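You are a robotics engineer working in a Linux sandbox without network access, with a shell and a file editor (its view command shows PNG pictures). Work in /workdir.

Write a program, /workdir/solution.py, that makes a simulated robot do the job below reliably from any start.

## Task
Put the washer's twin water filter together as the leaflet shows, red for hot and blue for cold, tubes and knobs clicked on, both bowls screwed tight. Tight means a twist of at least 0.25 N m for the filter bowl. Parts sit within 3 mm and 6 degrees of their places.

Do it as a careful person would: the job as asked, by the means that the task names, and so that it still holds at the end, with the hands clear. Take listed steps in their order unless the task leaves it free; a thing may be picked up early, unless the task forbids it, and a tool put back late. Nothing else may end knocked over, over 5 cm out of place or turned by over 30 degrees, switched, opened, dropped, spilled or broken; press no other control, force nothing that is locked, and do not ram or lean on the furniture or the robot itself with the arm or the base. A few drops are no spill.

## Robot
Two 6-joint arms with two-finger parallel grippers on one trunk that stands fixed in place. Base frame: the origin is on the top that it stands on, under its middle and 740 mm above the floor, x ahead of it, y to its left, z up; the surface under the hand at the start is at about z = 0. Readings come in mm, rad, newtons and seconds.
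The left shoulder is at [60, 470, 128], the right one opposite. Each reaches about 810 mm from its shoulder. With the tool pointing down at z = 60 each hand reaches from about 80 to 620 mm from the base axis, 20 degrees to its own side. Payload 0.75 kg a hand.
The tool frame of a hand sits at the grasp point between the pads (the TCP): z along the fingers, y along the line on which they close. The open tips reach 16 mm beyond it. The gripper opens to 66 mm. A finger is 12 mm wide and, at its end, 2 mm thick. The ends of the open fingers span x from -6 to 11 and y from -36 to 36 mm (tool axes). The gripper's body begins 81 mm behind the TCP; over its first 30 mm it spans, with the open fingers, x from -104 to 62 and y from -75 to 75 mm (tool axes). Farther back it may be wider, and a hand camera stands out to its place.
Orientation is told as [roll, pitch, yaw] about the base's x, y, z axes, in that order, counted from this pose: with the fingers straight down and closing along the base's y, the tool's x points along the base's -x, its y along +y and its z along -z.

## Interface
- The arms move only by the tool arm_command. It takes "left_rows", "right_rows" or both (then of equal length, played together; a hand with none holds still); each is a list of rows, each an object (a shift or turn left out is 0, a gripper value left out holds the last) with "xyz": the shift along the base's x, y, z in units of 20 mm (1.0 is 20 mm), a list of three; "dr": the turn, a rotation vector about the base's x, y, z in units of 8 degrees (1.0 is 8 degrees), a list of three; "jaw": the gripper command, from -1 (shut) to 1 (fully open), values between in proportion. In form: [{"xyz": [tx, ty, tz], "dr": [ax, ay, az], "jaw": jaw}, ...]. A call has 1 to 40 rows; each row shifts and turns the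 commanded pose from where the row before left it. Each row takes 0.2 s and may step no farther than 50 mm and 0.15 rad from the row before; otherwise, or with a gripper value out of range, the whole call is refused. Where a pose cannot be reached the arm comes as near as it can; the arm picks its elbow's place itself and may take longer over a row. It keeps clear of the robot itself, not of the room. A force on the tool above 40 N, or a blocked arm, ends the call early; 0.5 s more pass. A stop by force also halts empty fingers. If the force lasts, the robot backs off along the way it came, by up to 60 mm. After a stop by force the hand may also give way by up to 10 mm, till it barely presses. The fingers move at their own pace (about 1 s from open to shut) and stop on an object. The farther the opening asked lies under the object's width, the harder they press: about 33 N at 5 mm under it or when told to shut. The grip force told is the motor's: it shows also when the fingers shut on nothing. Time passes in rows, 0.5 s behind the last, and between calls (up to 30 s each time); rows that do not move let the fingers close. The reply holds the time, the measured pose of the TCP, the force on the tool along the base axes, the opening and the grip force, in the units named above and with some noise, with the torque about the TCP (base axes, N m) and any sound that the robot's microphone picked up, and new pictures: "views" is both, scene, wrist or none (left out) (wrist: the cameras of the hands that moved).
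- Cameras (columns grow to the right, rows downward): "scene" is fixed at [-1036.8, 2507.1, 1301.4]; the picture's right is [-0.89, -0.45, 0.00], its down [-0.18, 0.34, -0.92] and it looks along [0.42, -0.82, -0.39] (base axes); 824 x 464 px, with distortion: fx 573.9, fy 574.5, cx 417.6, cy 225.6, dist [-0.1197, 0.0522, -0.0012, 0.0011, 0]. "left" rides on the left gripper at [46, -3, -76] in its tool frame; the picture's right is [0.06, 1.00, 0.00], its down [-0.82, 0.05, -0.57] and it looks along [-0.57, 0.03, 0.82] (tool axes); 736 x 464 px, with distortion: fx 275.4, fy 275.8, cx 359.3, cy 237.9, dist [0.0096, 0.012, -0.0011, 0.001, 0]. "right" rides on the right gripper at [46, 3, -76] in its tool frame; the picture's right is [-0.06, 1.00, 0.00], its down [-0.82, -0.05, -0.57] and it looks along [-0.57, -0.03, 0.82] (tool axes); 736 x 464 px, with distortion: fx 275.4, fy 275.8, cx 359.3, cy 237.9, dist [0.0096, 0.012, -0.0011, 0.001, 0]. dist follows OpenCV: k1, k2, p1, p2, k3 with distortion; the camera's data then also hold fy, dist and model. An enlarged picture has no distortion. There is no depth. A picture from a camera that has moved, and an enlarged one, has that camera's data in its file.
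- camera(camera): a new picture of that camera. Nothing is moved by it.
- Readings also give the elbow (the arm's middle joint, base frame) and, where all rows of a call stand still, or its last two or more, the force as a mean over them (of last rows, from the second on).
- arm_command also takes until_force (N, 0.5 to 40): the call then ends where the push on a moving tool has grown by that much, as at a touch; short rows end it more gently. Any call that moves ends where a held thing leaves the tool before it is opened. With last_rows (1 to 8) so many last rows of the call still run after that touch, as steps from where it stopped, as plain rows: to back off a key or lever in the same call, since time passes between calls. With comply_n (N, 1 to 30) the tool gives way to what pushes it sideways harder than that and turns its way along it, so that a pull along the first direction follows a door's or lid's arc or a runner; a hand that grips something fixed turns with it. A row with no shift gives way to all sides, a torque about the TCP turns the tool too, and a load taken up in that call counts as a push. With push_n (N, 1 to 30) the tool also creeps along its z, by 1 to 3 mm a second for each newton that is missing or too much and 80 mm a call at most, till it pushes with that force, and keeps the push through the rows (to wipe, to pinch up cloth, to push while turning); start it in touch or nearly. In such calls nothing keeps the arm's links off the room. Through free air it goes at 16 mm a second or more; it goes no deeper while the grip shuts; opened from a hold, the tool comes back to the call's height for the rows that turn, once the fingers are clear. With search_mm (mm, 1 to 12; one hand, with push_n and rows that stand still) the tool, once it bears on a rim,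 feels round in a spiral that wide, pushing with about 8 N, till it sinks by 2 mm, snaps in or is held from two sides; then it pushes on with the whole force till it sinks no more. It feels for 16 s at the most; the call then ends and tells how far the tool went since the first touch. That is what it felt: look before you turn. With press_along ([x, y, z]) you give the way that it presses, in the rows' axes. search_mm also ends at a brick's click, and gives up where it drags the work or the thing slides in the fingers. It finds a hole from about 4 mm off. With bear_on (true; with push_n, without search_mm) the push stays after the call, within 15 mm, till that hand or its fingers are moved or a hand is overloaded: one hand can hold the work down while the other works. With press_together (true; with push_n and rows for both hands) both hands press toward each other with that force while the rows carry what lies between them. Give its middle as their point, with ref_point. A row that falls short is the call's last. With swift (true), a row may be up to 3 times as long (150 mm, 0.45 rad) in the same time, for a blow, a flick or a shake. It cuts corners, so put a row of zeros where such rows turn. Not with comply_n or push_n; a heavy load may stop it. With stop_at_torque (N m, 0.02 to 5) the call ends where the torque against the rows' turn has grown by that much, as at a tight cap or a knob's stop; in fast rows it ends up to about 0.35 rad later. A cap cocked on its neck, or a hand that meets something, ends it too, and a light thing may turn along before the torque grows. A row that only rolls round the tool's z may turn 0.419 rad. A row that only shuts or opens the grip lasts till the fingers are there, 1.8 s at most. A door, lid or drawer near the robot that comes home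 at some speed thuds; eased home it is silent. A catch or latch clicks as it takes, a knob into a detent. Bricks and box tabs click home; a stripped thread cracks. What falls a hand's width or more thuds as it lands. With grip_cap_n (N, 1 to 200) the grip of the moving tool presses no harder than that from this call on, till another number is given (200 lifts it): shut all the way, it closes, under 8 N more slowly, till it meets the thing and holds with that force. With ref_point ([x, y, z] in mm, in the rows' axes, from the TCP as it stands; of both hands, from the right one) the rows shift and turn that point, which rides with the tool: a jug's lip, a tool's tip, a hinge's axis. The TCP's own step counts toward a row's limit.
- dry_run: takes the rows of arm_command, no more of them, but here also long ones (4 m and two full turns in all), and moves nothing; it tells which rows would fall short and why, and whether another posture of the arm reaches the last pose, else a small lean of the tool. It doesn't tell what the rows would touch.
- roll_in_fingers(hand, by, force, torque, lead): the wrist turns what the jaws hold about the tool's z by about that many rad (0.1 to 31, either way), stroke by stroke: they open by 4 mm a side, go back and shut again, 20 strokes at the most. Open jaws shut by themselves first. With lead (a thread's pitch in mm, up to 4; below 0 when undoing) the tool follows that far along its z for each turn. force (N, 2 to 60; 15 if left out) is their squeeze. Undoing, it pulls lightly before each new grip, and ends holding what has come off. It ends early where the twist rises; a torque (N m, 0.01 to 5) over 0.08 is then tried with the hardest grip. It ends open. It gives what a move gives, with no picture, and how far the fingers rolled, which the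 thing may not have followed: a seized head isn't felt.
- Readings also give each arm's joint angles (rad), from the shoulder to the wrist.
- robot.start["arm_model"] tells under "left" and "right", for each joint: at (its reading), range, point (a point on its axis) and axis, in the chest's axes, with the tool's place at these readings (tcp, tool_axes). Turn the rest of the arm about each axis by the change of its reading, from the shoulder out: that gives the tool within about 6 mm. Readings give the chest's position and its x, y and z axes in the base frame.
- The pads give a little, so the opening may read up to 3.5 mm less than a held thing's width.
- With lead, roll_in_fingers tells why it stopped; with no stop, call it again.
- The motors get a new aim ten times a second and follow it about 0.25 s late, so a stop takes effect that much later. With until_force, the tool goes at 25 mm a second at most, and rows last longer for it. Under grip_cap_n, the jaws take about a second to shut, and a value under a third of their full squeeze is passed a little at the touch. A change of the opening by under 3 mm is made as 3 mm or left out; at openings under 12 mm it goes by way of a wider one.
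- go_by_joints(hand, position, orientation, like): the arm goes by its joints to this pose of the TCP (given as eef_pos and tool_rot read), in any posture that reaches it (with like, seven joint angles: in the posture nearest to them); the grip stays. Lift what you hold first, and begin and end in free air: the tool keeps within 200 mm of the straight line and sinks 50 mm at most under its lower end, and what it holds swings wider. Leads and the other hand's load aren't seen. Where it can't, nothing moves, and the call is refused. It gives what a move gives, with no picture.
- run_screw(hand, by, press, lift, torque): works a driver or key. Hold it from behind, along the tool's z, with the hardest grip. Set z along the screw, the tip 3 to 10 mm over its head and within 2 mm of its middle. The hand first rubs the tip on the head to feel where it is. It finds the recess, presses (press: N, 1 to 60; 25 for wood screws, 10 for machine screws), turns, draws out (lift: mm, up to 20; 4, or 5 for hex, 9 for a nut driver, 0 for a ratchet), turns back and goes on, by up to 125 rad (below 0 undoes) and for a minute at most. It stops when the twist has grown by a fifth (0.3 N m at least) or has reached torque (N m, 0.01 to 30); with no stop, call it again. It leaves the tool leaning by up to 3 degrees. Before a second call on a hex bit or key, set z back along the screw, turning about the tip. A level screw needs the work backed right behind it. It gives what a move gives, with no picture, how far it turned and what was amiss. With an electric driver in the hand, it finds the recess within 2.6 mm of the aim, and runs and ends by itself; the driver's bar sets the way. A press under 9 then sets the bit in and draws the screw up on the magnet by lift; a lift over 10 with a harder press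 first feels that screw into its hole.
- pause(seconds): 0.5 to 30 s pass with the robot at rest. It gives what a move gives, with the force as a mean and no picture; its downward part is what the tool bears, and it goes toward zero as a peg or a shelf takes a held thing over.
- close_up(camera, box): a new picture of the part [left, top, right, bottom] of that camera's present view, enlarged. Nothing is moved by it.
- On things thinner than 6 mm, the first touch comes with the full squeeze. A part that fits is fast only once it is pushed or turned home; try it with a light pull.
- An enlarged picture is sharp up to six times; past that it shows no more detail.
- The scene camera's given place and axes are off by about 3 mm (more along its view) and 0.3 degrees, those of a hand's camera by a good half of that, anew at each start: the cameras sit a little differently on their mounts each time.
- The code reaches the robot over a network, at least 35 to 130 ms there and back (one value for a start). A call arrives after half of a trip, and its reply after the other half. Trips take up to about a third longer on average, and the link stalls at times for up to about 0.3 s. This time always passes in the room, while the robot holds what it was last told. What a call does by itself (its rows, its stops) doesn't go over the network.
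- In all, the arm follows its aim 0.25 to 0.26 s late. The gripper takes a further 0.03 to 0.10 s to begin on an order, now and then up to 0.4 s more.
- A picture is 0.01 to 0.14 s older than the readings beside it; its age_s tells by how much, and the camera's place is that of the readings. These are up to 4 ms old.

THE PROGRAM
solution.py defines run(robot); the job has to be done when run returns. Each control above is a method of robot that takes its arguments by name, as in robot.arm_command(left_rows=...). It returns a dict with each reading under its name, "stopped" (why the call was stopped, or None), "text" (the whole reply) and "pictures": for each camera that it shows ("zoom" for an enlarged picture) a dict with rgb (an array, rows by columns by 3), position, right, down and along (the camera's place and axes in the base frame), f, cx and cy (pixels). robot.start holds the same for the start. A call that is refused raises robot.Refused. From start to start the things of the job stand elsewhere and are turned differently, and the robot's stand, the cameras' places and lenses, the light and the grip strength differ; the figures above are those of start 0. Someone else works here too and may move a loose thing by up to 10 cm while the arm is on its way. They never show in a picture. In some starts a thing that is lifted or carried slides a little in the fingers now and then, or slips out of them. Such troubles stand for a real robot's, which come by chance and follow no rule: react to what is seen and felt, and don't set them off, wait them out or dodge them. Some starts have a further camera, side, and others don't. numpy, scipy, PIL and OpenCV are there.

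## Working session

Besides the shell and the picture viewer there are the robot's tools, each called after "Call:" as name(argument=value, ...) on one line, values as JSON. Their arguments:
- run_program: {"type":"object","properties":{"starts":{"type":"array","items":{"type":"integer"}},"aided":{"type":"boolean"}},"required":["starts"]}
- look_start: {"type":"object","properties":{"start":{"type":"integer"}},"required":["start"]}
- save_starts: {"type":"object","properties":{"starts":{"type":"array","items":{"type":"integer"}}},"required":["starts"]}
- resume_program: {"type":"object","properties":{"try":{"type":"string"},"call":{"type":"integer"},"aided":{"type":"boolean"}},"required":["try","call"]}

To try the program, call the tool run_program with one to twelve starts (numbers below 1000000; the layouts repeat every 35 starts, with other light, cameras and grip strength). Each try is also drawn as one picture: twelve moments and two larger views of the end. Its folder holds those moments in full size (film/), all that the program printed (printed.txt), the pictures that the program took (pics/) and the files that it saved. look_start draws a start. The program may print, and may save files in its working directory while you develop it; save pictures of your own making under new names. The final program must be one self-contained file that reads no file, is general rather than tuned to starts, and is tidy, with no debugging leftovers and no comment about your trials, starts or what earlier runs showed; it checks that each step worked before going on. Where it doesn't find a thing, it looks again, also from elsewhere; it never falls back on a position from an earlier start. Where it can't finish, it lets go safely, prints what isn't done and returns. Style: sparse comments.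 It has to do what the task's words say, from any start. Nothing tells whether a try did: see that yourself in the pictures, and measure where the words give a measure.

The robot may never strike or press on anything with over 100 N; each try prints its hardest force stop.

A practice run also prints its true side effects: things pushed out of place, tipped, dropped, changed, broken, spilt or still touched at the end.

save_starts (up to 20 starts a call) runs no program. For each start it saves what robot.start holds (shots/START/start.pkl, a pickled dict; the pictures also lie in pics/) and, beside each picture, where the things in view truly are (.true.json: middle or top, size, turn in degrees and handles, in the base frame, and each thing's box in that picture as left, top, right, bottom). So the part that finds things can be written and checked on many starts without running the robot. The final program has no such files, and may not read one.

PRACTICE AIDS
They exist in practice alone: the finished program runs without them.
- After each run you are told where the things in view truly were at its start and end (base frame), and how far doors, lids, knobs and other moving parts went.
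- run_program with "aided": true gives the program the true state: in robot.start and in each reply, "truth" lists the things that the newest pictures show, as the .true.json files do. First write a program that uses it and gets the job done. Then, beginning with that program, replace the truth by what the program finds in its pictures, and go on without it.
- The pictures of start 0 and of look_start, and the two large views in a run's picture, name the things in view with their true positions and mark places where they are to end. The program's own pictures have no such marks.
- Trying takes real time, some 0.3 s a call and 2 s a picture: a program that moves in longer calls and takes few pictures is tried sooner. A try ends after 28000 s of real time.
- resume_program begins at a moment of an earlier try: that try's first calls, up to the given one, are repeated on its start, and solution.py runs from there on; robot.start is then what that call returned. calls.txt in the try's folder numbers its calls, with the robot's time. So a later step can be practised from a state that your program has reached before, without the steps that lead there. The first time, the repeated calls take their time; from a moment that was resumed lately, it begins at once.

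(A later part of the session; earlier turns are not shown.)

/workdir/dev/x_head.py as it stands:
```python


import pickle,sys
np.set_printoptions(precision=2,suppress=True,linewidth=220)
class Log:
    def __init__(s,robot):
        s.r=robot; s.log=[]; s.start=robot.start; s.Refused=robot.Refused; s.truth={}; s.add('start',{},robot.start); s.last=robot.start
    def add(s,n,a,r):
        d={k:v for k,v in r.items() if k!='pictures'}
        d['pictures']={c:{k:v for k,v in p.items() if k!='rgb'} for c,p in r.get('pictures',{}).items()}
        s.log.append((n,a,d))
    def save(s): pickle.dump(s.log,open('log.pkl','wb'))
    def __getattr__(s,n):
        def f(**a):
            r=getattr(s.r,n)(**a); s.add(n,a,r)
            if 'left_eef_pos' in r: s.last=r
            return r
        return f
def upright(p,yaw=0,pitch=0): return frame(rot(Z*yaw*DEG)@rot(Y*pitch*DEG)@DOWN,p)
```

Call:
run_program(starts=[483,488,455,457,463,467,482,489], aided=true)

```text
start 483: the program ran to its end; ended at 947 s after 544 calls; force stops 0; side effects: none; picture: runs/048_start483/film.png
truly, at the start (base frame, mm): filter manifold middle [175.0, 50.0, 31.0], turned 95.0 degrees; bowl seal middle [281.0, 465.0, 5.0], turned -167.0 degrees; red cartridge middle [282.0, -205.0, 34.0], turned -9.0 degrees; bowl seal middle [404.0, 111.0, 5.0], turned 91.0 degrees; blue cartridge middle [311.0, 7.0, 34.0], turned -111.0 degrees; strainer tube middle [439.0, 349.0, 42.0], turned -69.0 degrees; filter bowl middle [152.0, 298.0, 28.0], turned 157.0 degrees; red valve knob middle [424.0, 271.0, 11.0], turned 60.0 degrees; strainer tube middle [377.0, -181.0, 42.0], turned -113.0 degrees; filter bowl middle [307.0, 170.0, 28.0], turned 160.0 degrees; blue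 valve knob middle [384.0, -7.0, 11.0], turned -108.0 degrees; holder block middle [377.0, -181.0, 11.0], turned -113.0 degrees; leaflet middle [576.0, 27.0, 133.0], turned -94.0 degrees; holder block middle [439.0, 349.0, 11.0], turned -69.0 degrees
truly, at the end (base frame, mm): filter manifold middle [175.0, 50.0, 31.0], turned 95.0 degrees; bowl seal middle [169.0, 108.0, 44.0], turned -72.0 degrees; red cartridge middle [181.0, -9.0, 74.0], turned 82.0 degrees; bowl seal middle [181.0, -7.0, 44.0], turned -70.0 degrees; blue cartridge middle [171.0, 107.0, 74.0], turned -132.0 degrees; strainer tube middle [170.0, 107.0, 82.0], turned -168.0 degrees; filter bowl middle [170.0, 107.0, 94.0], turned 139.0 degrees; red valve knob middle [187.0, -78.0, 57.0], turned -143.0 degrees; strainer tube middle [180.0, -8.0, 82.0], turned -31.0 degrees; filter bowl middle [180.0, -8.0, 94.0], turned 159.0 degrees; blue valve knob middle [163.0, 177.0, 57.0], turned -143.0 degrees; holder block middle [439.0, 350.0, 11.0], turned -69.0 degrees; holder block middle [377.0, -181.0, 11.0], turned -113.0 degrees
fitted 10 272MB s s !stopped in row 24 (left hand): the held thing left the tool; the comma#92 s t t c c b b b b k k

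start 488: the program ran to its end; ended at 961 s after 606 calls; force stops 0; side effects: none; picture: runs/048_start488/film.png
truly, at the start (base frame, mm): filter manifold middle [252.0, 65.0, 31.0], turned 106.0 degrees; bowl seal middle [95.0, 278.0, 5.0], turned -170.0 degrees; red cartridge middle [231.0, -177.0, 34.0], turned 64.0 degrees; blue cartridge middle [470.0, 349.0, 34.0], turned 142.0 degrees; strainer tube middle [314.0, 408.0, 42.0], turned -75.0 degrees; filter bowl middle [437.0, 35.0, 28.0], turned 87.0 degrees; red valve knob middle [446.0, 183.0, 11.0], turned -138.0 degrees; strainer tube middle [316.0, -231.0, 42.0], turned -99.0 degrees; filter bowl middle [422.0, -65.0, 28.0], turned -96.0 degrees; blue valve knob middle [470.0, -375.0, 11.0], turned 140.0 degrees; holder block middle [316.0, -231.0, 11.0], turned -99.0 degrees; leaflet middle [631.0, 12.0, 133.0], turned -87.0 degrees; holder block middle [314.0, 408.0, 11.0], turned -75.0 degrees
truly, at the end (base frame, mm): filter manifold middle [249.0, 67.0, 31.0], turned 105.0 degrees; bowl seal middle [234.0, 124.0, 44.0], turned 154.0 degrees; red cartridge middle [264.0, 12.0, 74.0], turned 101.0 degrees; blue cartridge middle [235.0, 124.0, 74.0], turned 28.0 degrees; strainer tube middle [234.0, 123.0, 82.0], turned -162.0 degrees; filter bowl middle [234.0, 123.0, 94.0], turned -108.0 degrees; red valve knob middle [281.0, -56.0, 57.0], turned 12.0 degrees; strainer tube middle [263.0, 11.0, 82.0], turned 4.0 degrees; filter bowl middle [263.0, 11.0, 94.0], turned -112.0 degrees; blue valve knob middle [216.0, 191.0, 57.0], turned 51.0 degrees; holder block middle [315.0, 408.0, 11.0], turned -75.0 degrees; holder block middle [314.0, -232.0, 11.0], turned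 -98.0 degrees
fitted 10 231MB s s t t c c b !the bowl is not where it was#259 b b b b b k k k

start 455: the program ran to its end; ended at 923 s after 568 calls; force stops 0; side effects: none; picture: runs/048_start455/film.png
truly, at the start (base frame, mm): filter manifold middle [274.0, 28.0, 31.0], turned -91.0 degrees; bowl seal middle [191.0, 464.0, 5.0], turned 85.0 degrees; red cartridge middle [371.0, -301.0, 34.0], turned -92.0 degrees; bowl seal middle [401.0, -19.0, 5.0], turned 168.0 degrees; blue cartridge middle [337.0, 324.0, 34.0], turned -54.0 degrees; strainer tube middle [302.0, 412.0, 42.0], turned -87.0 degrees; filter bowl middle [412.0, 159.0, 28.0], turned -103.0 degrees; red valve knob middle [154.0, 302.0, 11.0], turned 74.0 degrees; strainer tube middle [273.0, -199.0, 42.0], turned -65.0 degrees; filter bowl middle [435.0, -103.0, 28.0], turned -87.0 degrees; blue valve knob middle [104.0, 53.0, 11.0], turned 6.0 degrees; holder block middle [273.0, -199.0, 11.0], turned -65.0 degrees; leaflet middle [604.0, -15.0, 133.0], turned -88.0 degrees; holder block middle [302.0, 412.0, 11.0], turned -87.0 degrees
truly, at the end (base frame, mm): filter manifold middle [272.0, 25.0, 31.0], turned -91.0 degrees; bowl seal middle [272.0, 83.0, 44.0], turned 42.0 degrees; red cartridge middle [272.0, 84.0, 74.0], turned -12.0 degrees; bowl seal middle [270.0, -34.0, 44.0], turned 84.0 degrees; blue cartridge middle [270.0, -33.0, 74.0], turned 40.0 degrees; strainer tube middle [272.0, 83.0, 82.0], turned -126.0 degrees; filter bowl middle [272.0, 83.0, 94.0], turned 134.0 degrees; red valve knob middle [273.0, 153.0, 57.0], turned 44.0 degrees; strainer tube middle [271.0, -33.0, 82.0], turned -57.0 degrees; filter bowl middle [271.0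, -33.0, 94.0], turned 160.0 degrees; blue valve knob middle [270.0, -103.0, 57.0], turned 106.0 degrees; holder block middle [304.0, 412.0, 11.0], turned -87.0 degrees; holder block middle [274.0, -199.0, 11.0], turned -64.0 degrees
fitted 10 229MB s s s t t c c c b b b b b k k

start 457: the program ran to its end; ended at 931 s after 593 calls; force stops 0; side effects: none; picture: runs/048_start457/film.png
truly, at the start (base frame, mm): filter manifold middle [262.0, 24.0, 31.0], turned -89.0 degrees; bowl seal middle [202.0, 300.0, 5.0], turned -136.0 degrees; red cartridge middle [420.0, -233.0, 34.0], turned 26.0 degrees; bowl seal middle [112.0, -207.0, 5.0], turned -96.0 degrees; blue cartridge middle [216.0, 399.0, 34.0], turned 131.0 degrees; strainer tube middle [353.0, 314.0, 42.0], turned -83.0 degrees; filter bowl middle [391.0, 61.0, 28.0], turned -174.0 degrees; red valve knob middle [98.0, -22.0, 11.0], turned 146.0 degrees; strainer tube middle [255.0, -405.0, 42.0], turned -99.0 degrees; filter bowl middle [445.0, -353.0, 28.0], turned 57.0 degrees; blue valve knob middle [252.0, -195.0, 11.0], turned -104.0 degrees; leaflet middle [588.0, 27.0, 133.0], turned -96.0 degrees; holder block middle [353.0, 314.0, 11.0], turned -83.0 degrees; holder block middle [255.0, -405.0, 11.0], turned -99.0 degrees
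truly, at the end (base frame, mm): filter manifold middle [261.0, 22.0, 31.0], turned -90.0 degrees; bowl seal middle [262.0, 79.0, 44.0], turned -124.0 degrees; red cartridge middle [261.0, 80.0, 75.0], turned 76.0 degrees; bowl seal middle [261.0, -36.0, 44.0], turned -50.0 degrees; blue cartridge middle [262.0, -37.0, 74.0], turned -132.0 degrees; strainer tube middle [261.0, 80.0, 82.0], turned -119.0 degrees; filter bowl middle [261.0, 80.0, 94.0], turned 74.0 degrees; red valve knob middle [261.0, 150.0, 57.0], turned 84.0 degrees; strainer tube middle [262.0, -36.0, 82.0], turned -55.0 degrees; filter bowl middle [262.0, -36.0, 94.0], turned -42.0 degrees; blue valve knob middle [262.0, -106.0, 57.0], turned -99.0 degrees; holder block middle [256.0, -404.0, 11.0], turned -99.0 degrees; holder block middle [352.0, 315.0, 11.0], turned -84.0 degrees
fitted 10 279MB s high9 +push_home s !the seal is not where it was#110 s t t c c b b b b k k

start 463: the program ran to its end; ended at 917 s after 588 calls; force stops 0; side effects: none; picture: runs/048_start463/film.png
truly, at the start (base frame, mm): filter manifold middle [305.0, -20.0, 31.0], turned -90.0 degrees; bowl seal middle [439.0, 35.0, 5.0], turned -172.0 degrees; red cartridge middle [343.0, -292.0, 34.0], turned 13.0 degrees; bowl seal middle [166.0, -107.0, 5.0], turned -96.0 degrees; blue cartridge middle [182.0, 84.0, 34.0], turned 151.0 degrees; strainer tube middle [314.0, 346.0, 42.0], turned -121.0 degrees; filter bowl middle [444.0, -131.0, 28.0], turned 24.0 degrees; red valve knob middle [387.0, 242.0, 11.0], turned 25.0 degrees; strainer tube middle [261.0, -308.0, 42.0], turned -87.0 degrees; filter bowl middle [307.0, -412.0, 28.0], turned -30.0 degrees; blue valve knob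 middle [421.0, -297.0, 11.0], turned 164.0 degrees; holder block middle [261.0, -308.0, 11.0], turned -87.0 degrees; holder block middle [314.0, 346.0, 11.0], turned -121.0 degrees
truly, at the end (base frame, mm): filter manifold middle [305.0, -20.0, 31.0], turned -90.0 degrees; bowl seal middle [304.0, 37.0, 44.0], turned -73.0 degrees; red cartridge middle [305.0, 39.0, 74.0], turned -80.0 degrees; bowl seal middle [304.0, -78.0, 44.0], turned -135.0 degrees; blue cartridge middle [306.0, -78.0, 74.0], turned 157.0 degrees; strainer tube middle [305.0, 38.0, 82.0], turned -152.0 degrees; filter bowl middle [305.0, 38.0, 94.0], turned -140.0 degrees; red valve knob middle [305.0, 108.0, 57.0], turned -37.0 degrees; strainer tube middle [305.0, -78.0, 82.0], turned -82.0 degrees; filter bowl middle [305.0, -78.0, 94.0], turned -42.0 degrees; blue valve knob middle [305.0, -148.0, 57.0], turned -129.0 degrees; holder block middle [314.0, 346.0, 11.0], turned -121.0 degrees; holder block middle [263.0, -307.0, 11.0], turned -87.0 degrees
fitted 10 227MB s high11 +push_home s t t c c b b b !the bowl is not where it was#417 b b k k

start 467: the program ran to its end; ended at 958 s after 637 calls; force stops 0; side effects: none; picture: runs/048_start467/film.png
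truly, at the start (base frame, mm): filter manifold middle [187.0, 14.0, 31.0], turned -106.0 degrees; bowl seal middle [261.0, 331.0, 5.0], turned -135.0 degrees; red cartridge middle [206.0, -325.0, 34.0], turned 11.0 degrees; bowl seal middle [271.0, -211.0, 5.0], turned 98.0 degrees; blue cartridge middle [345.0, 290.0, 34.0], turned -4.0 degrees; strainer tube middle [404.0, 417.0, 42.0], turned -85.0 degrees; filter bowl middle [357.0, 183.0, 28.0], turned -163.0 degrees; red valve knob middle [459.0, 320.0, 11.0], turned -93.0 degrees; strainer tube middle [364.0, -296.0, 42.0], turned -66.0 degrees; filter bowl middle [341.0, -420.0, 28.0], turned -91.0 degrees; blue valve knob middle [491.0, -222.0, 11.0], turned -5.0 degrees; leaflet middle [603.0, 35.0, 133.0], turned -90.0 degrees; holder block middle [364.0, -296.0, 11.0], turned -66.0 degrees; holder block middle [404.0, 417.0, 11.0], turned -85.0 degrees
truly, at the end (base frame, mm): filter manifold middle [185.0, 15.0, 31.0], turned -105.0 degrees; bowl seal middle [199.0, 70.0, 44.0], turned -140.0 degrees; red cartridge middle [200.0, 71.0, 74.0], turned -95.0 degrees; bowl seal middle [170.0, -40.0, 45.0], turned 74.0 degrees; blue cartridge middle [169.0, -42.0, 74.0], turned 65.0 degrees; strainer tube middle [200.0, 71.0, 82.0], turned -133.0 degrees; filter bowl middle [200.0, 71.0, 94.0], turned 129.0 degrees; red valve knob middle [219.0, 138.0, 57.0], turned 135.0 degrees; strainer tube middle [170.0, -41.0, 82.0], turned -64.0 degrees; filter bowl middle [170.0, -41.0, 95.0], turned 152.0 degrees; blue valve knob middle [151.0, -109.0, 57.0], turned 180.0 degrees; holder block middle [404.0, 417.0, 11.0], turned -85.0 degrees; holder block middle [364.0, -296.0, 11.0], turned -66.0 degrees
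fitted 10 233MB s high12 +push_home s high14 +push_home high6 +push_home t +push_home t c c b b b b k k +search

start 482: the program ran to its end; ended at 1121 s after 645 calls; force stops 0; side effects: none; picture: runs/048_start482/film.png
truly, at the start (base frame, mm): filter manifold middle [253.0, -157.0, 31.0], turned 126.0 degrees; bowl seal middle [443.0, 65.0, 5.0], turned 35.0 degrees; red cartridge middle [444.0, -242.0, 34.0], turned -41.0 degrees; bowl seal middle [234.0, -408.0, 5.0], turned 62.0 degrees; blue cartridge middle [460.0, -34.0, 34.0], turned -30.0 degrees; strainer tube middle [383.0, 318.0, 42.0], turned -89.0 degrees; filter bowl middle [200.0, 85.0, 28.0], turned -7.0 degrees; red valve knob middle [282.0, 239.0, 11.0], turned -137.0 degrees; strainer tube middle [352.0, -384.0, 42.0], turned -75.0 degrees; filter bowl middle [491.0, -353.0, 28.0], turned -80.0 degrees; blue valve knob middle [362.0, -482.0, 11.0], turned -161.0 degrees; holder block middle [352.0, -384.0, 11.0], turned -75.0 degrees; leaflet middle [618.0, -10.0, 133.0], turned -92.0 degrees; holder block middle [383.0, 318.0, 11.0], turned -89.0 degrees
truly, at the end (base frame, mm): filter manifold middle [249.0, -151.0, 31.0], turned 126.0 degrees; bowl seal middle [215.0, -105.0, 44.0], turned 157.0 degrees; red cartridge middle [283.0, -199.0, 74.0], turned 84.0 degrees; bowl seal middle [283.0, -199.0, 44.0], turned -152.0 degrees; blue cartridge middle [216.0, -105.0, 74.0], turned -149.0 degrees; strainer tube middle [215.0, -104.0, 82.0], turned -151.0 degrees; filter bowl middle [215.0, -104.0, 94.0], turned -103.0 degrees; red valve knob middle [324.0, -255.0, 57.0], turned 77.0 degrees; strainer tube middle [283.0, -198.0, 82.0], turned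 88.0 degrees; filter bowl middle [283.0, -198.0, 94.0], turned -129.0 degrees; blue valve knob middle [175.0, -47.0, 57.0], turned -176.0 degrees; holder block middle [351.0, -385.0, 11.0], turned -75.0 degrees; holder block middle [383.0, 321.0, 11.0], turned -89.0 degrees
fitted 10 285MB s s !the seal is not where it was#85 s s !the seal is not where it was#129 s high11 +push_home t t t +take_over c c b b b b k k k

start 489: the program ran to its end; ended at 1014 s after 617 calls; force stops 0; side effects: none; picture: runs/048_start489/film.png
truly, at the start (base frame, mm): filter manifold middle [292.0, 18.0, 31.0], turned -94.0 degrees; bowl seal middle [466.0, 174.0, 5.0], turned 36.0 degrees; red cartridge middle [301.0, -197.0, 34.0], turned -86.0 degrees; bowl seal middle [445.0, -72.0, 5.0], turned 52.0 degrees; blue cartridge middle [193.0, 242.0, 34.0], turned -141.0 degrees; strainer tube middle [326.0, 376.0, 42.0], turned -51.0 degrees; filter bowl middle [453.0, 67.0, 28.0], turned 53.0 degrees; red valve knob middle [485.0, 370.0, 11.0], turned 84.0 degrees; strainer tube middle [296.0, -273.0, 42.0], turned -66.0 degrees; filter bowl middle [447.0, -204.0, 28.0], turned -38.0 degrees; blue valve knob middle [167.0, -46.0, 11.0], turned -80.0 degrees; holder block middle [296.0, -273.0, 11.0], turned -66.0 degrees; holder block middle [326.0, 376.0, 11.0], turned -51.0 degrees; leaflet middle [645.0, -30.0, 133.0], turned -91.0 degrees
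truly, at the end (base frame, mm): filter manifold middle [289.0, 16.0, 31.0], turned -94.0 degrees; bowl seal middle [294.0, 72.0, 44.0], turned 7.0 degrees; red cartridge middle [294.0, 74.0, 74.0], turned -63.0 degrees; blue cartridge middle [286.0, -43.0, 74.0], turned -13.0 degrees; strainer tube middle [294.0, 73.0, 82.0], turned -100.0 degrees; filter bowl middle [294.0, 73.0, 94.0], turned 0.0 degrees; red valve knob middle [299.0, 143.0, 57.0], turned -3.0 degrees; strainer tube middle [285.0, -42.0, 82.0], turned -78.0 degrees; filter bowl middle [285.0, -42.0, 94.0], turned 155.0 degrees; blue valve knob middle [280.0, -112.0, 57.0], turned -178.0 degrees; holder block middle [327.0, 376.0, 11.0], turned -51.0 degrees; holder block middle [297.0, -273.0, 11.0], turned -66.0 degrees
fitted 10 341MB s s +push_home s t t c !the red cartridge is not where it was#235 c c c +push_home b b b b b k k
```

```bash
cd /workdir; cat mk.sh; ./mk.sh; wc -l solution.py; cp solution.py backup/solution_049.py; python -m py_compile solution.py && echo ok; grep -nE "open\(|pickle|truth|trace|import " solution.py | head -30
```

```text
#!/bin/bash
cd /workdir; if [ -n "$1" ]; then cat src/[a-z]_*.py dev/x_head.py dev/x_aid.py dev/$1.py > solution.py; else cat src/[a-z]_*.py > solution.py; fi; python3 -m py_compile solution.py && wc -l solution.py
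2198 solution.py
2198 solution.py
ok
6:import contextlib
7:import functools
8:import itertools
9:from collections import namedtuple
11:import cv2
12:import numpy as np
13:from scipy.spatial.transform import Rotation
35:    if np.trace(R) < -0.9:
37:    return unit(w) * np.arctan2(norm(w), (np.trace(R) - 1) / 2)
```

Call:
run_program(starts=[1131,1135,1140,1144,1149,1153,1157,1161])

```text
start 1131: the program ran to its end; ended at 856 s after 542 calls; force stops 0; side effects: none; picture: runs/049_start1131/film.png
truly, at the start (base frame, mm): filter manifold middle [204.0, -26.0, 31.0], turned -76.0 degrees; red cartridge middle [538.0, -222.0, 34.0], turned 172.0 degrees; bowl seal middle [263.0, -447.0, 5.0], turned 159.0 degrees; blue cartridge middle [353.0, 421.0, 34.0], turned 2.0 degrees; strainer tube middle [357.0, 345.0, 42.0], turned -118.0 degrees; filter bowl middle [423.0, 18.0, 28.0], turned 53.0 degrees; red valve knob middle [415.0, 201.0, 11.0], turned -117.0 degrees; strainer tube middle [361.0, -319.0, 42.0], turned -122.0 degrees; filter bowl middle [351.0, -111.0, 28.0], turned 179.0 degrees; blue valve knob middle [124.0, -304.0, 11.0], turned 14.0 degrees; holder block middle [361.0, -319.0, 11.0], turned -122.0 degrees; leaflet middle [625.0, 97.0, 133.0], turned -95.0 degrees; holder block middle [357.0, 345.0, 11.0], turned -118.0 degrees
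truly, at the end (base frame, mm): filter manifold middle [204.0, -27.0, 31.0], turned -76.0 degrees; bowl seal middle [190.0, 30.0, 44.0], turned 90.0 degrees; red cartridge middle [190.0, 30.0, 74.0], turned 132.0 degrees; bowl seal middle [217.0, -83.0, 44.0], turned -163.0 degrees; blue cartridge middle [217.0, -83.0, 74.0], turned 69.0 degrees; strainer tube middle [190.0, 29.0, 82.0], turned -111.0 degrees; filter bowl middle [190.0, 29.0, 94.0], turned -39.0 degrees; red valve knob middle [173.0, 97.0, 57.0], turned -163.0 degrees; strainer tube middle [218.0, -83.0, 82.0], turned -73.0 degrees; filter bowl middle [218.0, -83.0, 94.0], turned 92.0 degrees; blue valve knob middle [234.0, -151.0, 57.0], turned -107.0 degrees; holder block middle [358.0, 345.0, 11.0], turned -118.0 degrees; holder block middle [363.0, -317.0, 11.0], turned -122.0 degrees

start 1135: the program ran to its end; ended at 1018 s after 622 calls; force stops 0; side effects: none; picture: runs/049_start1135/film.png
truly, at the start (base frame, mm): filter manifold middle [246.0, -1.0, 31.0], turned -84.0 degrees; bowl seal middle [399.0, 88.0, 5.0], turned -154.0 degrees; blue cartridge middle [442.0, 309.0, 34.0], turned 44.0 degrees; strainer tube middle [274.0, 336.0, 42.0], turned -111.0 degrees; filter bowl middle [290.0, 231.0, 28.0], turned 64.0 degrees; red valve knob middle [0.0, 152.0, 11.0], turned -70.0 degrees; strainer tube middle [209.0, -403.0, 42.0], turned -92.0 degrees; filter bowl middle [407.0, -24.0, 28.0], turned -7.0 degrees; blue valve knob middle [356.0, -270.0, 11.0], turned -114.0 degrees; leaflet middle [581.0, 16.0, 133.0], turned -86.0 degrees; holder block middle [209.0, -403.0, 11.0], turned -92.0 degrees; holder block middle [274.0, 336.0, 11.0],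 turned -111.0 degrees
truly, at the end (base frame, mm): filter manifold middle [245.0, 0.0, 31.0], turned -84.0 degrees; bowl seal middle [238.0, 56.0, 44.0], turned -139.0 degrees; red cartridge middle [239.0, 58.0, 74.0], turned 166.0 degrees; blue cartridge middle [251.0, -58.0, 74.0], turned 108.0 degrees; strainer tube middle [238.0, 57.0, 82.0], turned -122.0 degrees; filter bowl middle [238.0, 57.0, 94.0], turned -30.0 degrees; red valve knob middle [231.0, 127.0, 57.0], turned -49.0 degrees; strainer tube middle [251.0, -58.0, 82.0], turned -59.0 degrees; filter bowl middle [251.0, -58.0, 94.0], turned 128.0 degrees; blue valve knob middle [259.0, -128.0, 57.0], turned -60.0 degrees; holder block middle [209.0, -403.0, 11.0], turned -92.0 degrees; holder block middle [276.0, 335.0, 11.0], turned -111.0 degrees

start 1140: the program ran to its end; ended at 1007 s after 615 calls; force stops 0; side effects: none; picture: runs/049_start1140/film.png
truly, at the start (base frame, mm): filter manifold middle [204.0, -10.0, 31.0], turned 63.0 degrees; bowl seal middle [229.0, 215.0, 5.0], turned -94.0 degrees; red cartridge middle [286.0, -222.0, 34.0], turned 4.0 degrees; bowl seal middle [409.0, 63.0, 5.0], turned 109.0 degrees; blue cartridge middle [120.0, 225.0, 34.0], turned -114.0 degrees; strainer tube middle [376.0, 413.0, 42.0], turned -80.0 degrees; filter bowl middle [534.0, 269.0, 28.0], turned -157.0 degrees; red valve knob middle [271.0, 362.0, 11.0], turned -104.0 degrees; strainer tube middle [397.0, -195.0, 42.0], turned -121.0 degrees; filter bowl middle [390.0, 215.0, 28.0], turned 77.0 degrees; blue valve knob middle [412.0, -354.0, 11.0], turned 139.0 degrees; holder block middle [397.0, -195.0, 11.0], turned -121.0 degrees; leaflet middle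 [630.0, -28.0, 133.0], turned -95.0 degrees; holder block middle [376.0, 413.0, 11.0], turned -80.0 degrees
truly, at the end (base frame, mm): filter manifold middle [204.0, -10.0, 31.0], turned 63.0 degrees; bowl seal middle [231.0, 40.0, 44.0], turned 157.0 degrees; red cartridge middle [178.0, -63.0, 74.0], turned 23.0 degrees; bowl seal middle [177.0, -63.0, 44.0], turned -103.0 degrees; blue cartridge middle [231.0, 41.0, 74.0], turned -162.0 degrees; strainer tube middle [231.0, 41.0, 82.0], turned 128.0 degrees; filter bowl middle [178.0, -62.0, 94.0], turned -45.0 degrees; red valve knob middle [146.0, -124.0, 57.0], turned 2.0 degrees; strainer tube middle [178.0, -62.0, 82.0], turned -58.0 degrees; filter bowl middle [231.0, 41.0, 94.0], turned -170.0 degrees; blue valve knob middle [262.0, 104.0, 57.0], turned 31.0 degrees; holder block middle [375.0, 413.0, 11.0], turned -80.0 degrees; holder block middle [398.0, -194.0, 11.0], turned -121.0 degrees

start 1144: the program ran to its end; ended at 844 s after 523 calls; force stops 0; side effects: none; picture: runs/049_start1144/film.png
truly, at the start (base frame, mm): filter manifold middle [200.0, -90.0, 31.0], turned -91.0 degrees; red cartridge middle [204.0, -339.0, 34.0], turned 65.0 degrees; blue cartridge middle [323.0, 48.0, 34.0], turned -171.0 degrees; strainer tube middle [349.0, 293.0, 42.0], turned -56.0 degrees; filter bowl middle [356.0, -58.0, 28.0], turned 48.0 degrees; strainer tube middle [377.0, -416.0, 42.0], turned -58.0 degrees; filter bowl middle [335.0, -241.0, 28.0], turned -124.0 degrees; blue valve knob middle [223.0, -462.0, 11.0], turned -74.0 degrees; holder block middle [377.0, -416.0, 11.0], turned -58.0 degrees; holder block middle [349.0, 293.0, 11.0], turned -56.0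 degrees; leaflet middle [553.0, -125.0, 133.0], turned -90.0 degrees
truly, at the end (base frame, mm): filter manifold middle [198.0, -85.0, 31.0], turned -90.0 degrees; bowl seal middle [198.0, -26.0, 44.0], turned -19.0 degrees; red cartridge middle [198.0, -28.0, 74.0], turned 9.0 degrees; blue cartridge middle [198.0, -142.0, 74.0], turned -171.0 degrees; strainer tube middle [198.0, -27.0, 82.0], turned -73.0 degrees; filter bowl middle [198.0, -27.0, 94.0], turned -69.0 degrees; red valve knob middle [198.0, 43.0, 57.0], turned -51.0 degrees; strainer tube middle [198.0, -143.0, 82.0], turned -17.0 degrees; filter bowl middle [198.0, -143.0, 94.0], turned 110.0 degrees; blue valve knob middle [198.0, -213.0, 57.0], turned 16.0 degrees; holder block middle [377.0, -416.0, 11.0], turned -58.0 degrees; holder block middle [350.0, 292.0, 11.0], turned -56.0 degrees

start 1149: the program ran to its end; ended at 833 s after 505 calls; force stops 0; side effects: none; picture: runs/049_start1149/film.png
truly, at the start (base frame, mm): filter manifold middle [316.0, 65.0, 31.0], turned 72.0 degrees; red cartridge middle [344.0, -243.0, 34.0], turned -92.0 degrees; bowl seal middle [276.0, -447.0, 5.0], turned 164.0 degrees; blue cartridge middle [120.0, 209.0, 34.0], turned 56.0 degrees; strainer tube middle [285.0, 359.0, 42.0], turned -70.0 degrees; filter bowl middle [478.0, 346.0, 28.0], turned -123.0 degrees; red valve knob middle [126.0, 55.0, 11.0], turned 168.0 degrees; strainer tube middle [399.0, -387.0, 42.0], turned -60.0 degrees; filter bowl middle [53.0, -259.0, 28.0], turned 178.0 degrees; blue valve knob middle [234.0, -198.0, 11.0], turned -147.0 degrees; leaflet middle [554.0, 41.0, 133.0], turned -85.0 degrees; holder block middle [399.0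, -387.0, 11.0], turned -60.0 degrees; holder block middle [285.0, 359.0, 11.0], turned -70.0 degrees
truly, at the end (base frame, mm): filter manifold middle [316.0, 65.0, 31.0], turned 72.0 degrees; bowl seal middle [335.0, 120.0, 44.0], turned 32.0 degrees; red cartridge middle [297.0, 10.0, 74.0], turned -56.0 degrees; blue cartridge middle [333.0, 120.0, 74.0], turned 22.0 degrees; strainer tube middle [334.0, 120.0, 82.0], turned 163.0 degrees; filter bowl middle [334.0, 120.0, 94.0], turned -152.0 degrees; strainer tube middle [298.0, 10.0, 82.0], turned 29.0 degrees; filter bowl middle [298.0, 10.0, 94.0], turned -119.0 degrees; blue valve knob middle [355.0, 187.0, 57.0], turned -162.0 degrees; holder block middle [284.0, 359.0, 11.0], turned -70.0 degrees; holder block middle [399.0, -387.0, 11.0], turned -60.0 degrees

start 1153: the program ran to its end; ended at 1042 s after 643 calls; force stops 0; side effects: none; picture: runs/049_start1153/film.png
truly, at the start (base frame, mm): filter manifold middle [252.0, 65.0, 31.0], turned 106.0 degrees; bowl seal middle [95.0, 278.0, 5.0], turned -170.0 degrees; red cartridge middle [231.0, -177.0, 34.0], turned 64.0 degrees; bowl seal middle [190.0, -311.0, 5.0], turned 89.0 degrees; blue cartridge middle [470.0, 349.0, 34.0], turned 142.0 degrees; strainer tube middle [314.0, 408.0, 42.0], turned -75.0 degrees; filter bowl middle [437.0, 35.0, 28.0], turned 87.0 degrees; red valve knob middle [446.0, 183.0, 11.0], turned -138.0 degrees; strainer tube middle [316.0, -231.0, 42.0], turned -99.0 degrees; filter bowl middle [422.0, -65.0, 28.0], turned -96.0 degrees; blue valve knob middle [470.0, -375.0, 11.0], turned 140.0 degrees; holder block middle [316.0, -231.0, 11.0], turned -99.0 degrees; leaflet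 middle [631.0, 12.0, 133.0], turned -87.0 degrees; holder block middle [314.0, 408.0, 11.0], turned -75.0 degrees
truly, at the end (base frame, mm): filter manifold middle [252.0, 65.0, 31.0], turned 106.0 degrees; bowl seal middle [237.0, 120.0, 44.0], turned 162.0 degrees; red cartridge middle [268.0, 10.0, 74.0], turned 92.0 degrees; bowl seal middle [268.0, 10.0, 44.0], turned -174.0 degrees; blue cartridge middle [237.0, 120.0, 74.0], turned 56.0 degrees; strainer tube middle [237.0, 120.0, 82.0], turned -161.0 degrees; filter bowl middle [268.0, 9.0, 94.0], turned -20.0 degrees; red valve knob middle [287.0, -59.0, 57.0], turned 38.0 degrees; strainer tube middle [268.0, 9.0, 82.0], turned 1.0 degrees; filter bowl middle [237.0, 120.0, 94.0], turned 140.0 degrees; blue valve knob middle [217.0, 188.0, 57.0], turned -136.0 degrees; holder block middle [314.0, 408.0, 11.0], turned -75.0 degrees; holder block middle [315.0, -232.0, 11.0], turned -99.0 degrees

start 1157: the program ran to its end; ended at 870 s after 559 calls; force stops 0; side effects: none; picture: runs/049_start1157/film.png
truly, at the start (base frame, mm): filter manifold middle [262.0, 24.0, 31.0], turned -89.0 degrees; bowl seal middle [202.0, 300.0, 5.0], turned -136.0 degrees; red cartridge middle [420.0, -233.0, 34.0], turned 26.0 degrees; bowl seal middle [112.0, -207.0, 5.0], turned -96.0 degrees; blue cartridge middle [216.0, 399.0, 34.0], turned 131.0 degrees; strainer tube middle [353.0, 314.0, 42.0], turned -83.0 degrees; filter bowl middle [391.0, 61.0, 28.0], turned -174.0 degrees; red valve knob middle [98.0, -22.0, 11.0], turned 146.0 degrees; strainer tube middle [255.0, -405.0, 42.0], turned -99.0 degrees; filter bowl middle [445.0, -353.0, 28.0], turned 57.0 degrees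; blue valve knob middle [252.0, -195.0, 11.0], turned -104.0 degrees; leaflet middle [588.0, 27.0, 133.0], turned -96.0 degrees; holder block middle [353.0, 314.0, 11.0], turned -83.0 degrees; holder block middle [255.0, -405.0, 11.0], turned -99.0 degrees
truly, at the end (base frame, mm): filter manifold middle [262.0, 22.0, 31.0], turned -90.0 degrees; bowl seal middle [261.0, 79.0, 44.0], turned -116.0 degrees; red cartridge middle [261.0, 81.0, 74.0], turned 73.0 degrees; blue cartridge middle [262.0, -36.0, 74.0], turned -152.0 degrees; strainer tube middle [261.0, 80.0, 82.0], turned -102.0 degrees; filter bowl middle [261.0, 80.0, 94.0], turned -45.0 degrees; red valve knob middle [260.0, 150.0, 57.0], turned 90.0 degrees; strainer tube middle [262.0, -36.0, 82.0], turned -54.0 degrees; filter bowl middle [262.0, -36.0, 94.0], turned 151.0 degrees; blue valve knob middle [263.0, -106.0, 57.0], turned -98.0 degrees; holder block middle [256.0, -405.0, 11.0], turned -99.0 degrees; holder block middle [354.0, 314.0, 11.0], turned -83.0 degrees

start 1161: the program ran to its end; ended at 940 s after 596 calls; force stops 0; side effects: none; picture: runs/049_start1161/film.png
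truly, at the start (base frame, mm): filter manifold middle [283.0, -42.0, 31.0], turned 75.0 degrees; bowl seal middle [287.0, 189.0, 5.0], turned -132.0 degrees; red cartridge middle [431.0, -400.0, 34.0], turned 107.0 degrees; bowl seal middle [388.0, -283.0, 5.0], turned -31.0 degrees; blue cartridge middle [180.0, 344.0, 34.0], turned -144.0 degrees; strainer tube middle [405.0, 190.0, 42.0], turned -112.0 degrees; filter bowl middle [439.0, -92.0, 28.0], turned -165.0 degrees; red valve knob middle [478.0, 243.0, 11.0], turned -80.0 degrees; strainer tube middle [345.0, -403.0, 42.0], turned -60.0 degrees; filter bowl middle [278.0, -300.0, 28.0], turned 82.0 degrees; blue valve knob middle [305.0, -534.0, 11.0], turned 89.0 degrees; holder block middle [345.0, -403.0, 11.0], turned -60.0 degrees; holder block middle [405.0, 190.0, 11.0], turned -112.0 degrees; leaflet middle [617.0, -47.0, 133.0], turned -90.0 degrees
truly, at the end (base frame, mm): filter manifold middle [283.0, -41.0, 31.0], turned 76.0 degrees; bowl seal middle [297.0, 16.0, 44.0], turned 158.0 degrees; red cartridge middle [268.0, -98.0, 74.0], turned -166.0 degrees; bowl seal middle [270.0, -97.0, 44.0], turned 56.0 degrees; blue cartridge middle [298.0, 15.0, 75.0], turned 124.0 degrees; strainer tube middle [298.0, 15.0, 82.0], turned 146.0 degrees; filter bowl middle [298.0, 15.0, 94.0], turned 152.0 degrees; red valve knob middle [251.0, -165.0, 57.0], turned 161.0 degrees; strainer tube middle [269.0, -98.0, 82.0], turned 44.0 degrees; filter bowl middle [269.0, -98.0, 94.0], turned -147.0 degrees; blue valve knob middle [315.0, 83.0, 57.0], turned 146.0 degrees; holder block middle [345.0, -403.0, 11.0], turned -60.0 degrees; holder block middle [406.0, 189.0, 11.0], turned -112.0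 degrees
```

```bash
cd /workdir/runs; for d in 049_*; do echo "== $d"; cat $d/printed.txt | tail -8; done; ls 049_start1149; ls 049_start1149/film
```

```text
== 049_start1131
== 049_start1135
== 049_start1140
== 049_start1144
== 049_start1149
== 049_start1153
== 049_start1157
== 049_start1161
calls.txt
film
film.png
pics
printed.txt
solution.py
00_0s.png
01_30s.png
02_71s.png
03_115s.png
04_144s.png
05_201s.png
06_255s.png
07_358s.png
08_443s.png
09_551s.png
10_753s.png
11_833s.png
```

View /workdir/runs/049_start1149/film.png

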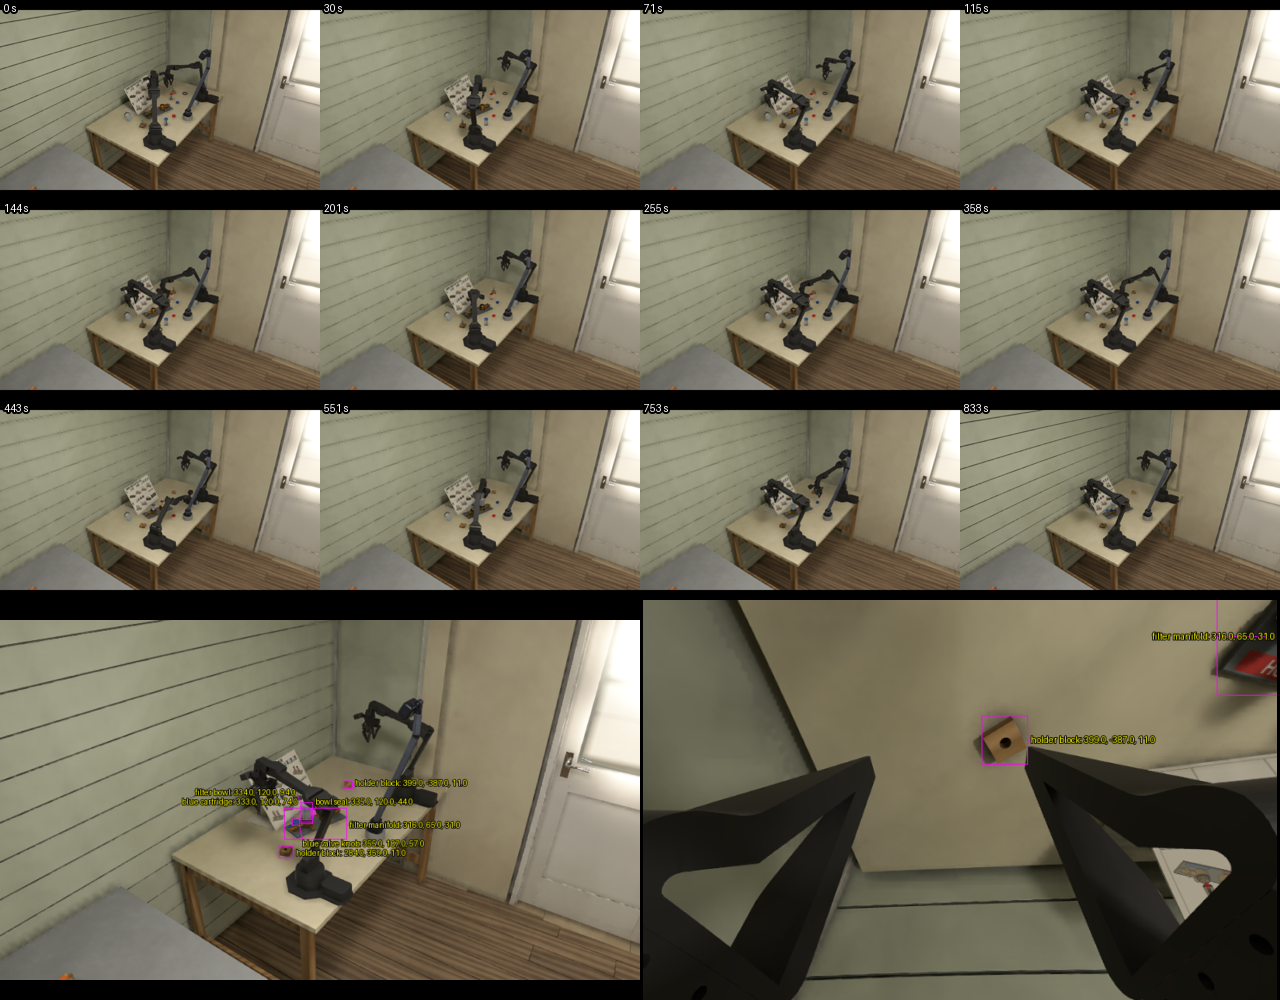

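```bash
cd /workdir/runs; ls 049_start1149/pics | grep png | tail -12; ls 049_start1149/pics | grep -c png; tail -25 049_start1149/calls.txt | cut -c1-200; for s in 1131 1135 1140 1144 1149 1153 1157 1161; do echo $s $(grep -ciE "thud" 049_start$s/calls.txt) $(grep -ciE "click" 049_start$s/calls.txt); done
```

```text
510_right.png
515_right.png
517_right.png
523_right.png
527_left.png
529_left.png
535_left.png
537_left.png
539_left.png
541_left.png
544_left.png
551_left.png
130
481 792.8 s arm_command
482 793.9 s arm_command
483 795.1 s arm_command
484 796.3 s arm_command
485 797.6 s arm_command
486 798.4 s arm_command
487 803.0 s arm_command
488 803.7 s arm_command
489 807.8 s arm_command
490 808.6 s arm_command
491 809.9 s arm_command
492 810.6 s arm_command
493 812.2 s arm_command
494 814.4 s arm_command
495 815.1 s arm_command
496 817.5 s arm_command
497 819.5 s arm_command
498 821.0 s arm_command
499 821.8 s arm_command
500 822.8 s arm_command
501 824.4 s arm_command
502 825.1 s arm_command
503 826.1 s arm_command
504 827.9 s arm_command
505 832.9 s arm_command
1131 0 0
1135 0 0
1140 0 0
1144 0 0
1149 0 0
1153 0 0
1157 0 0
1161 0 0
```

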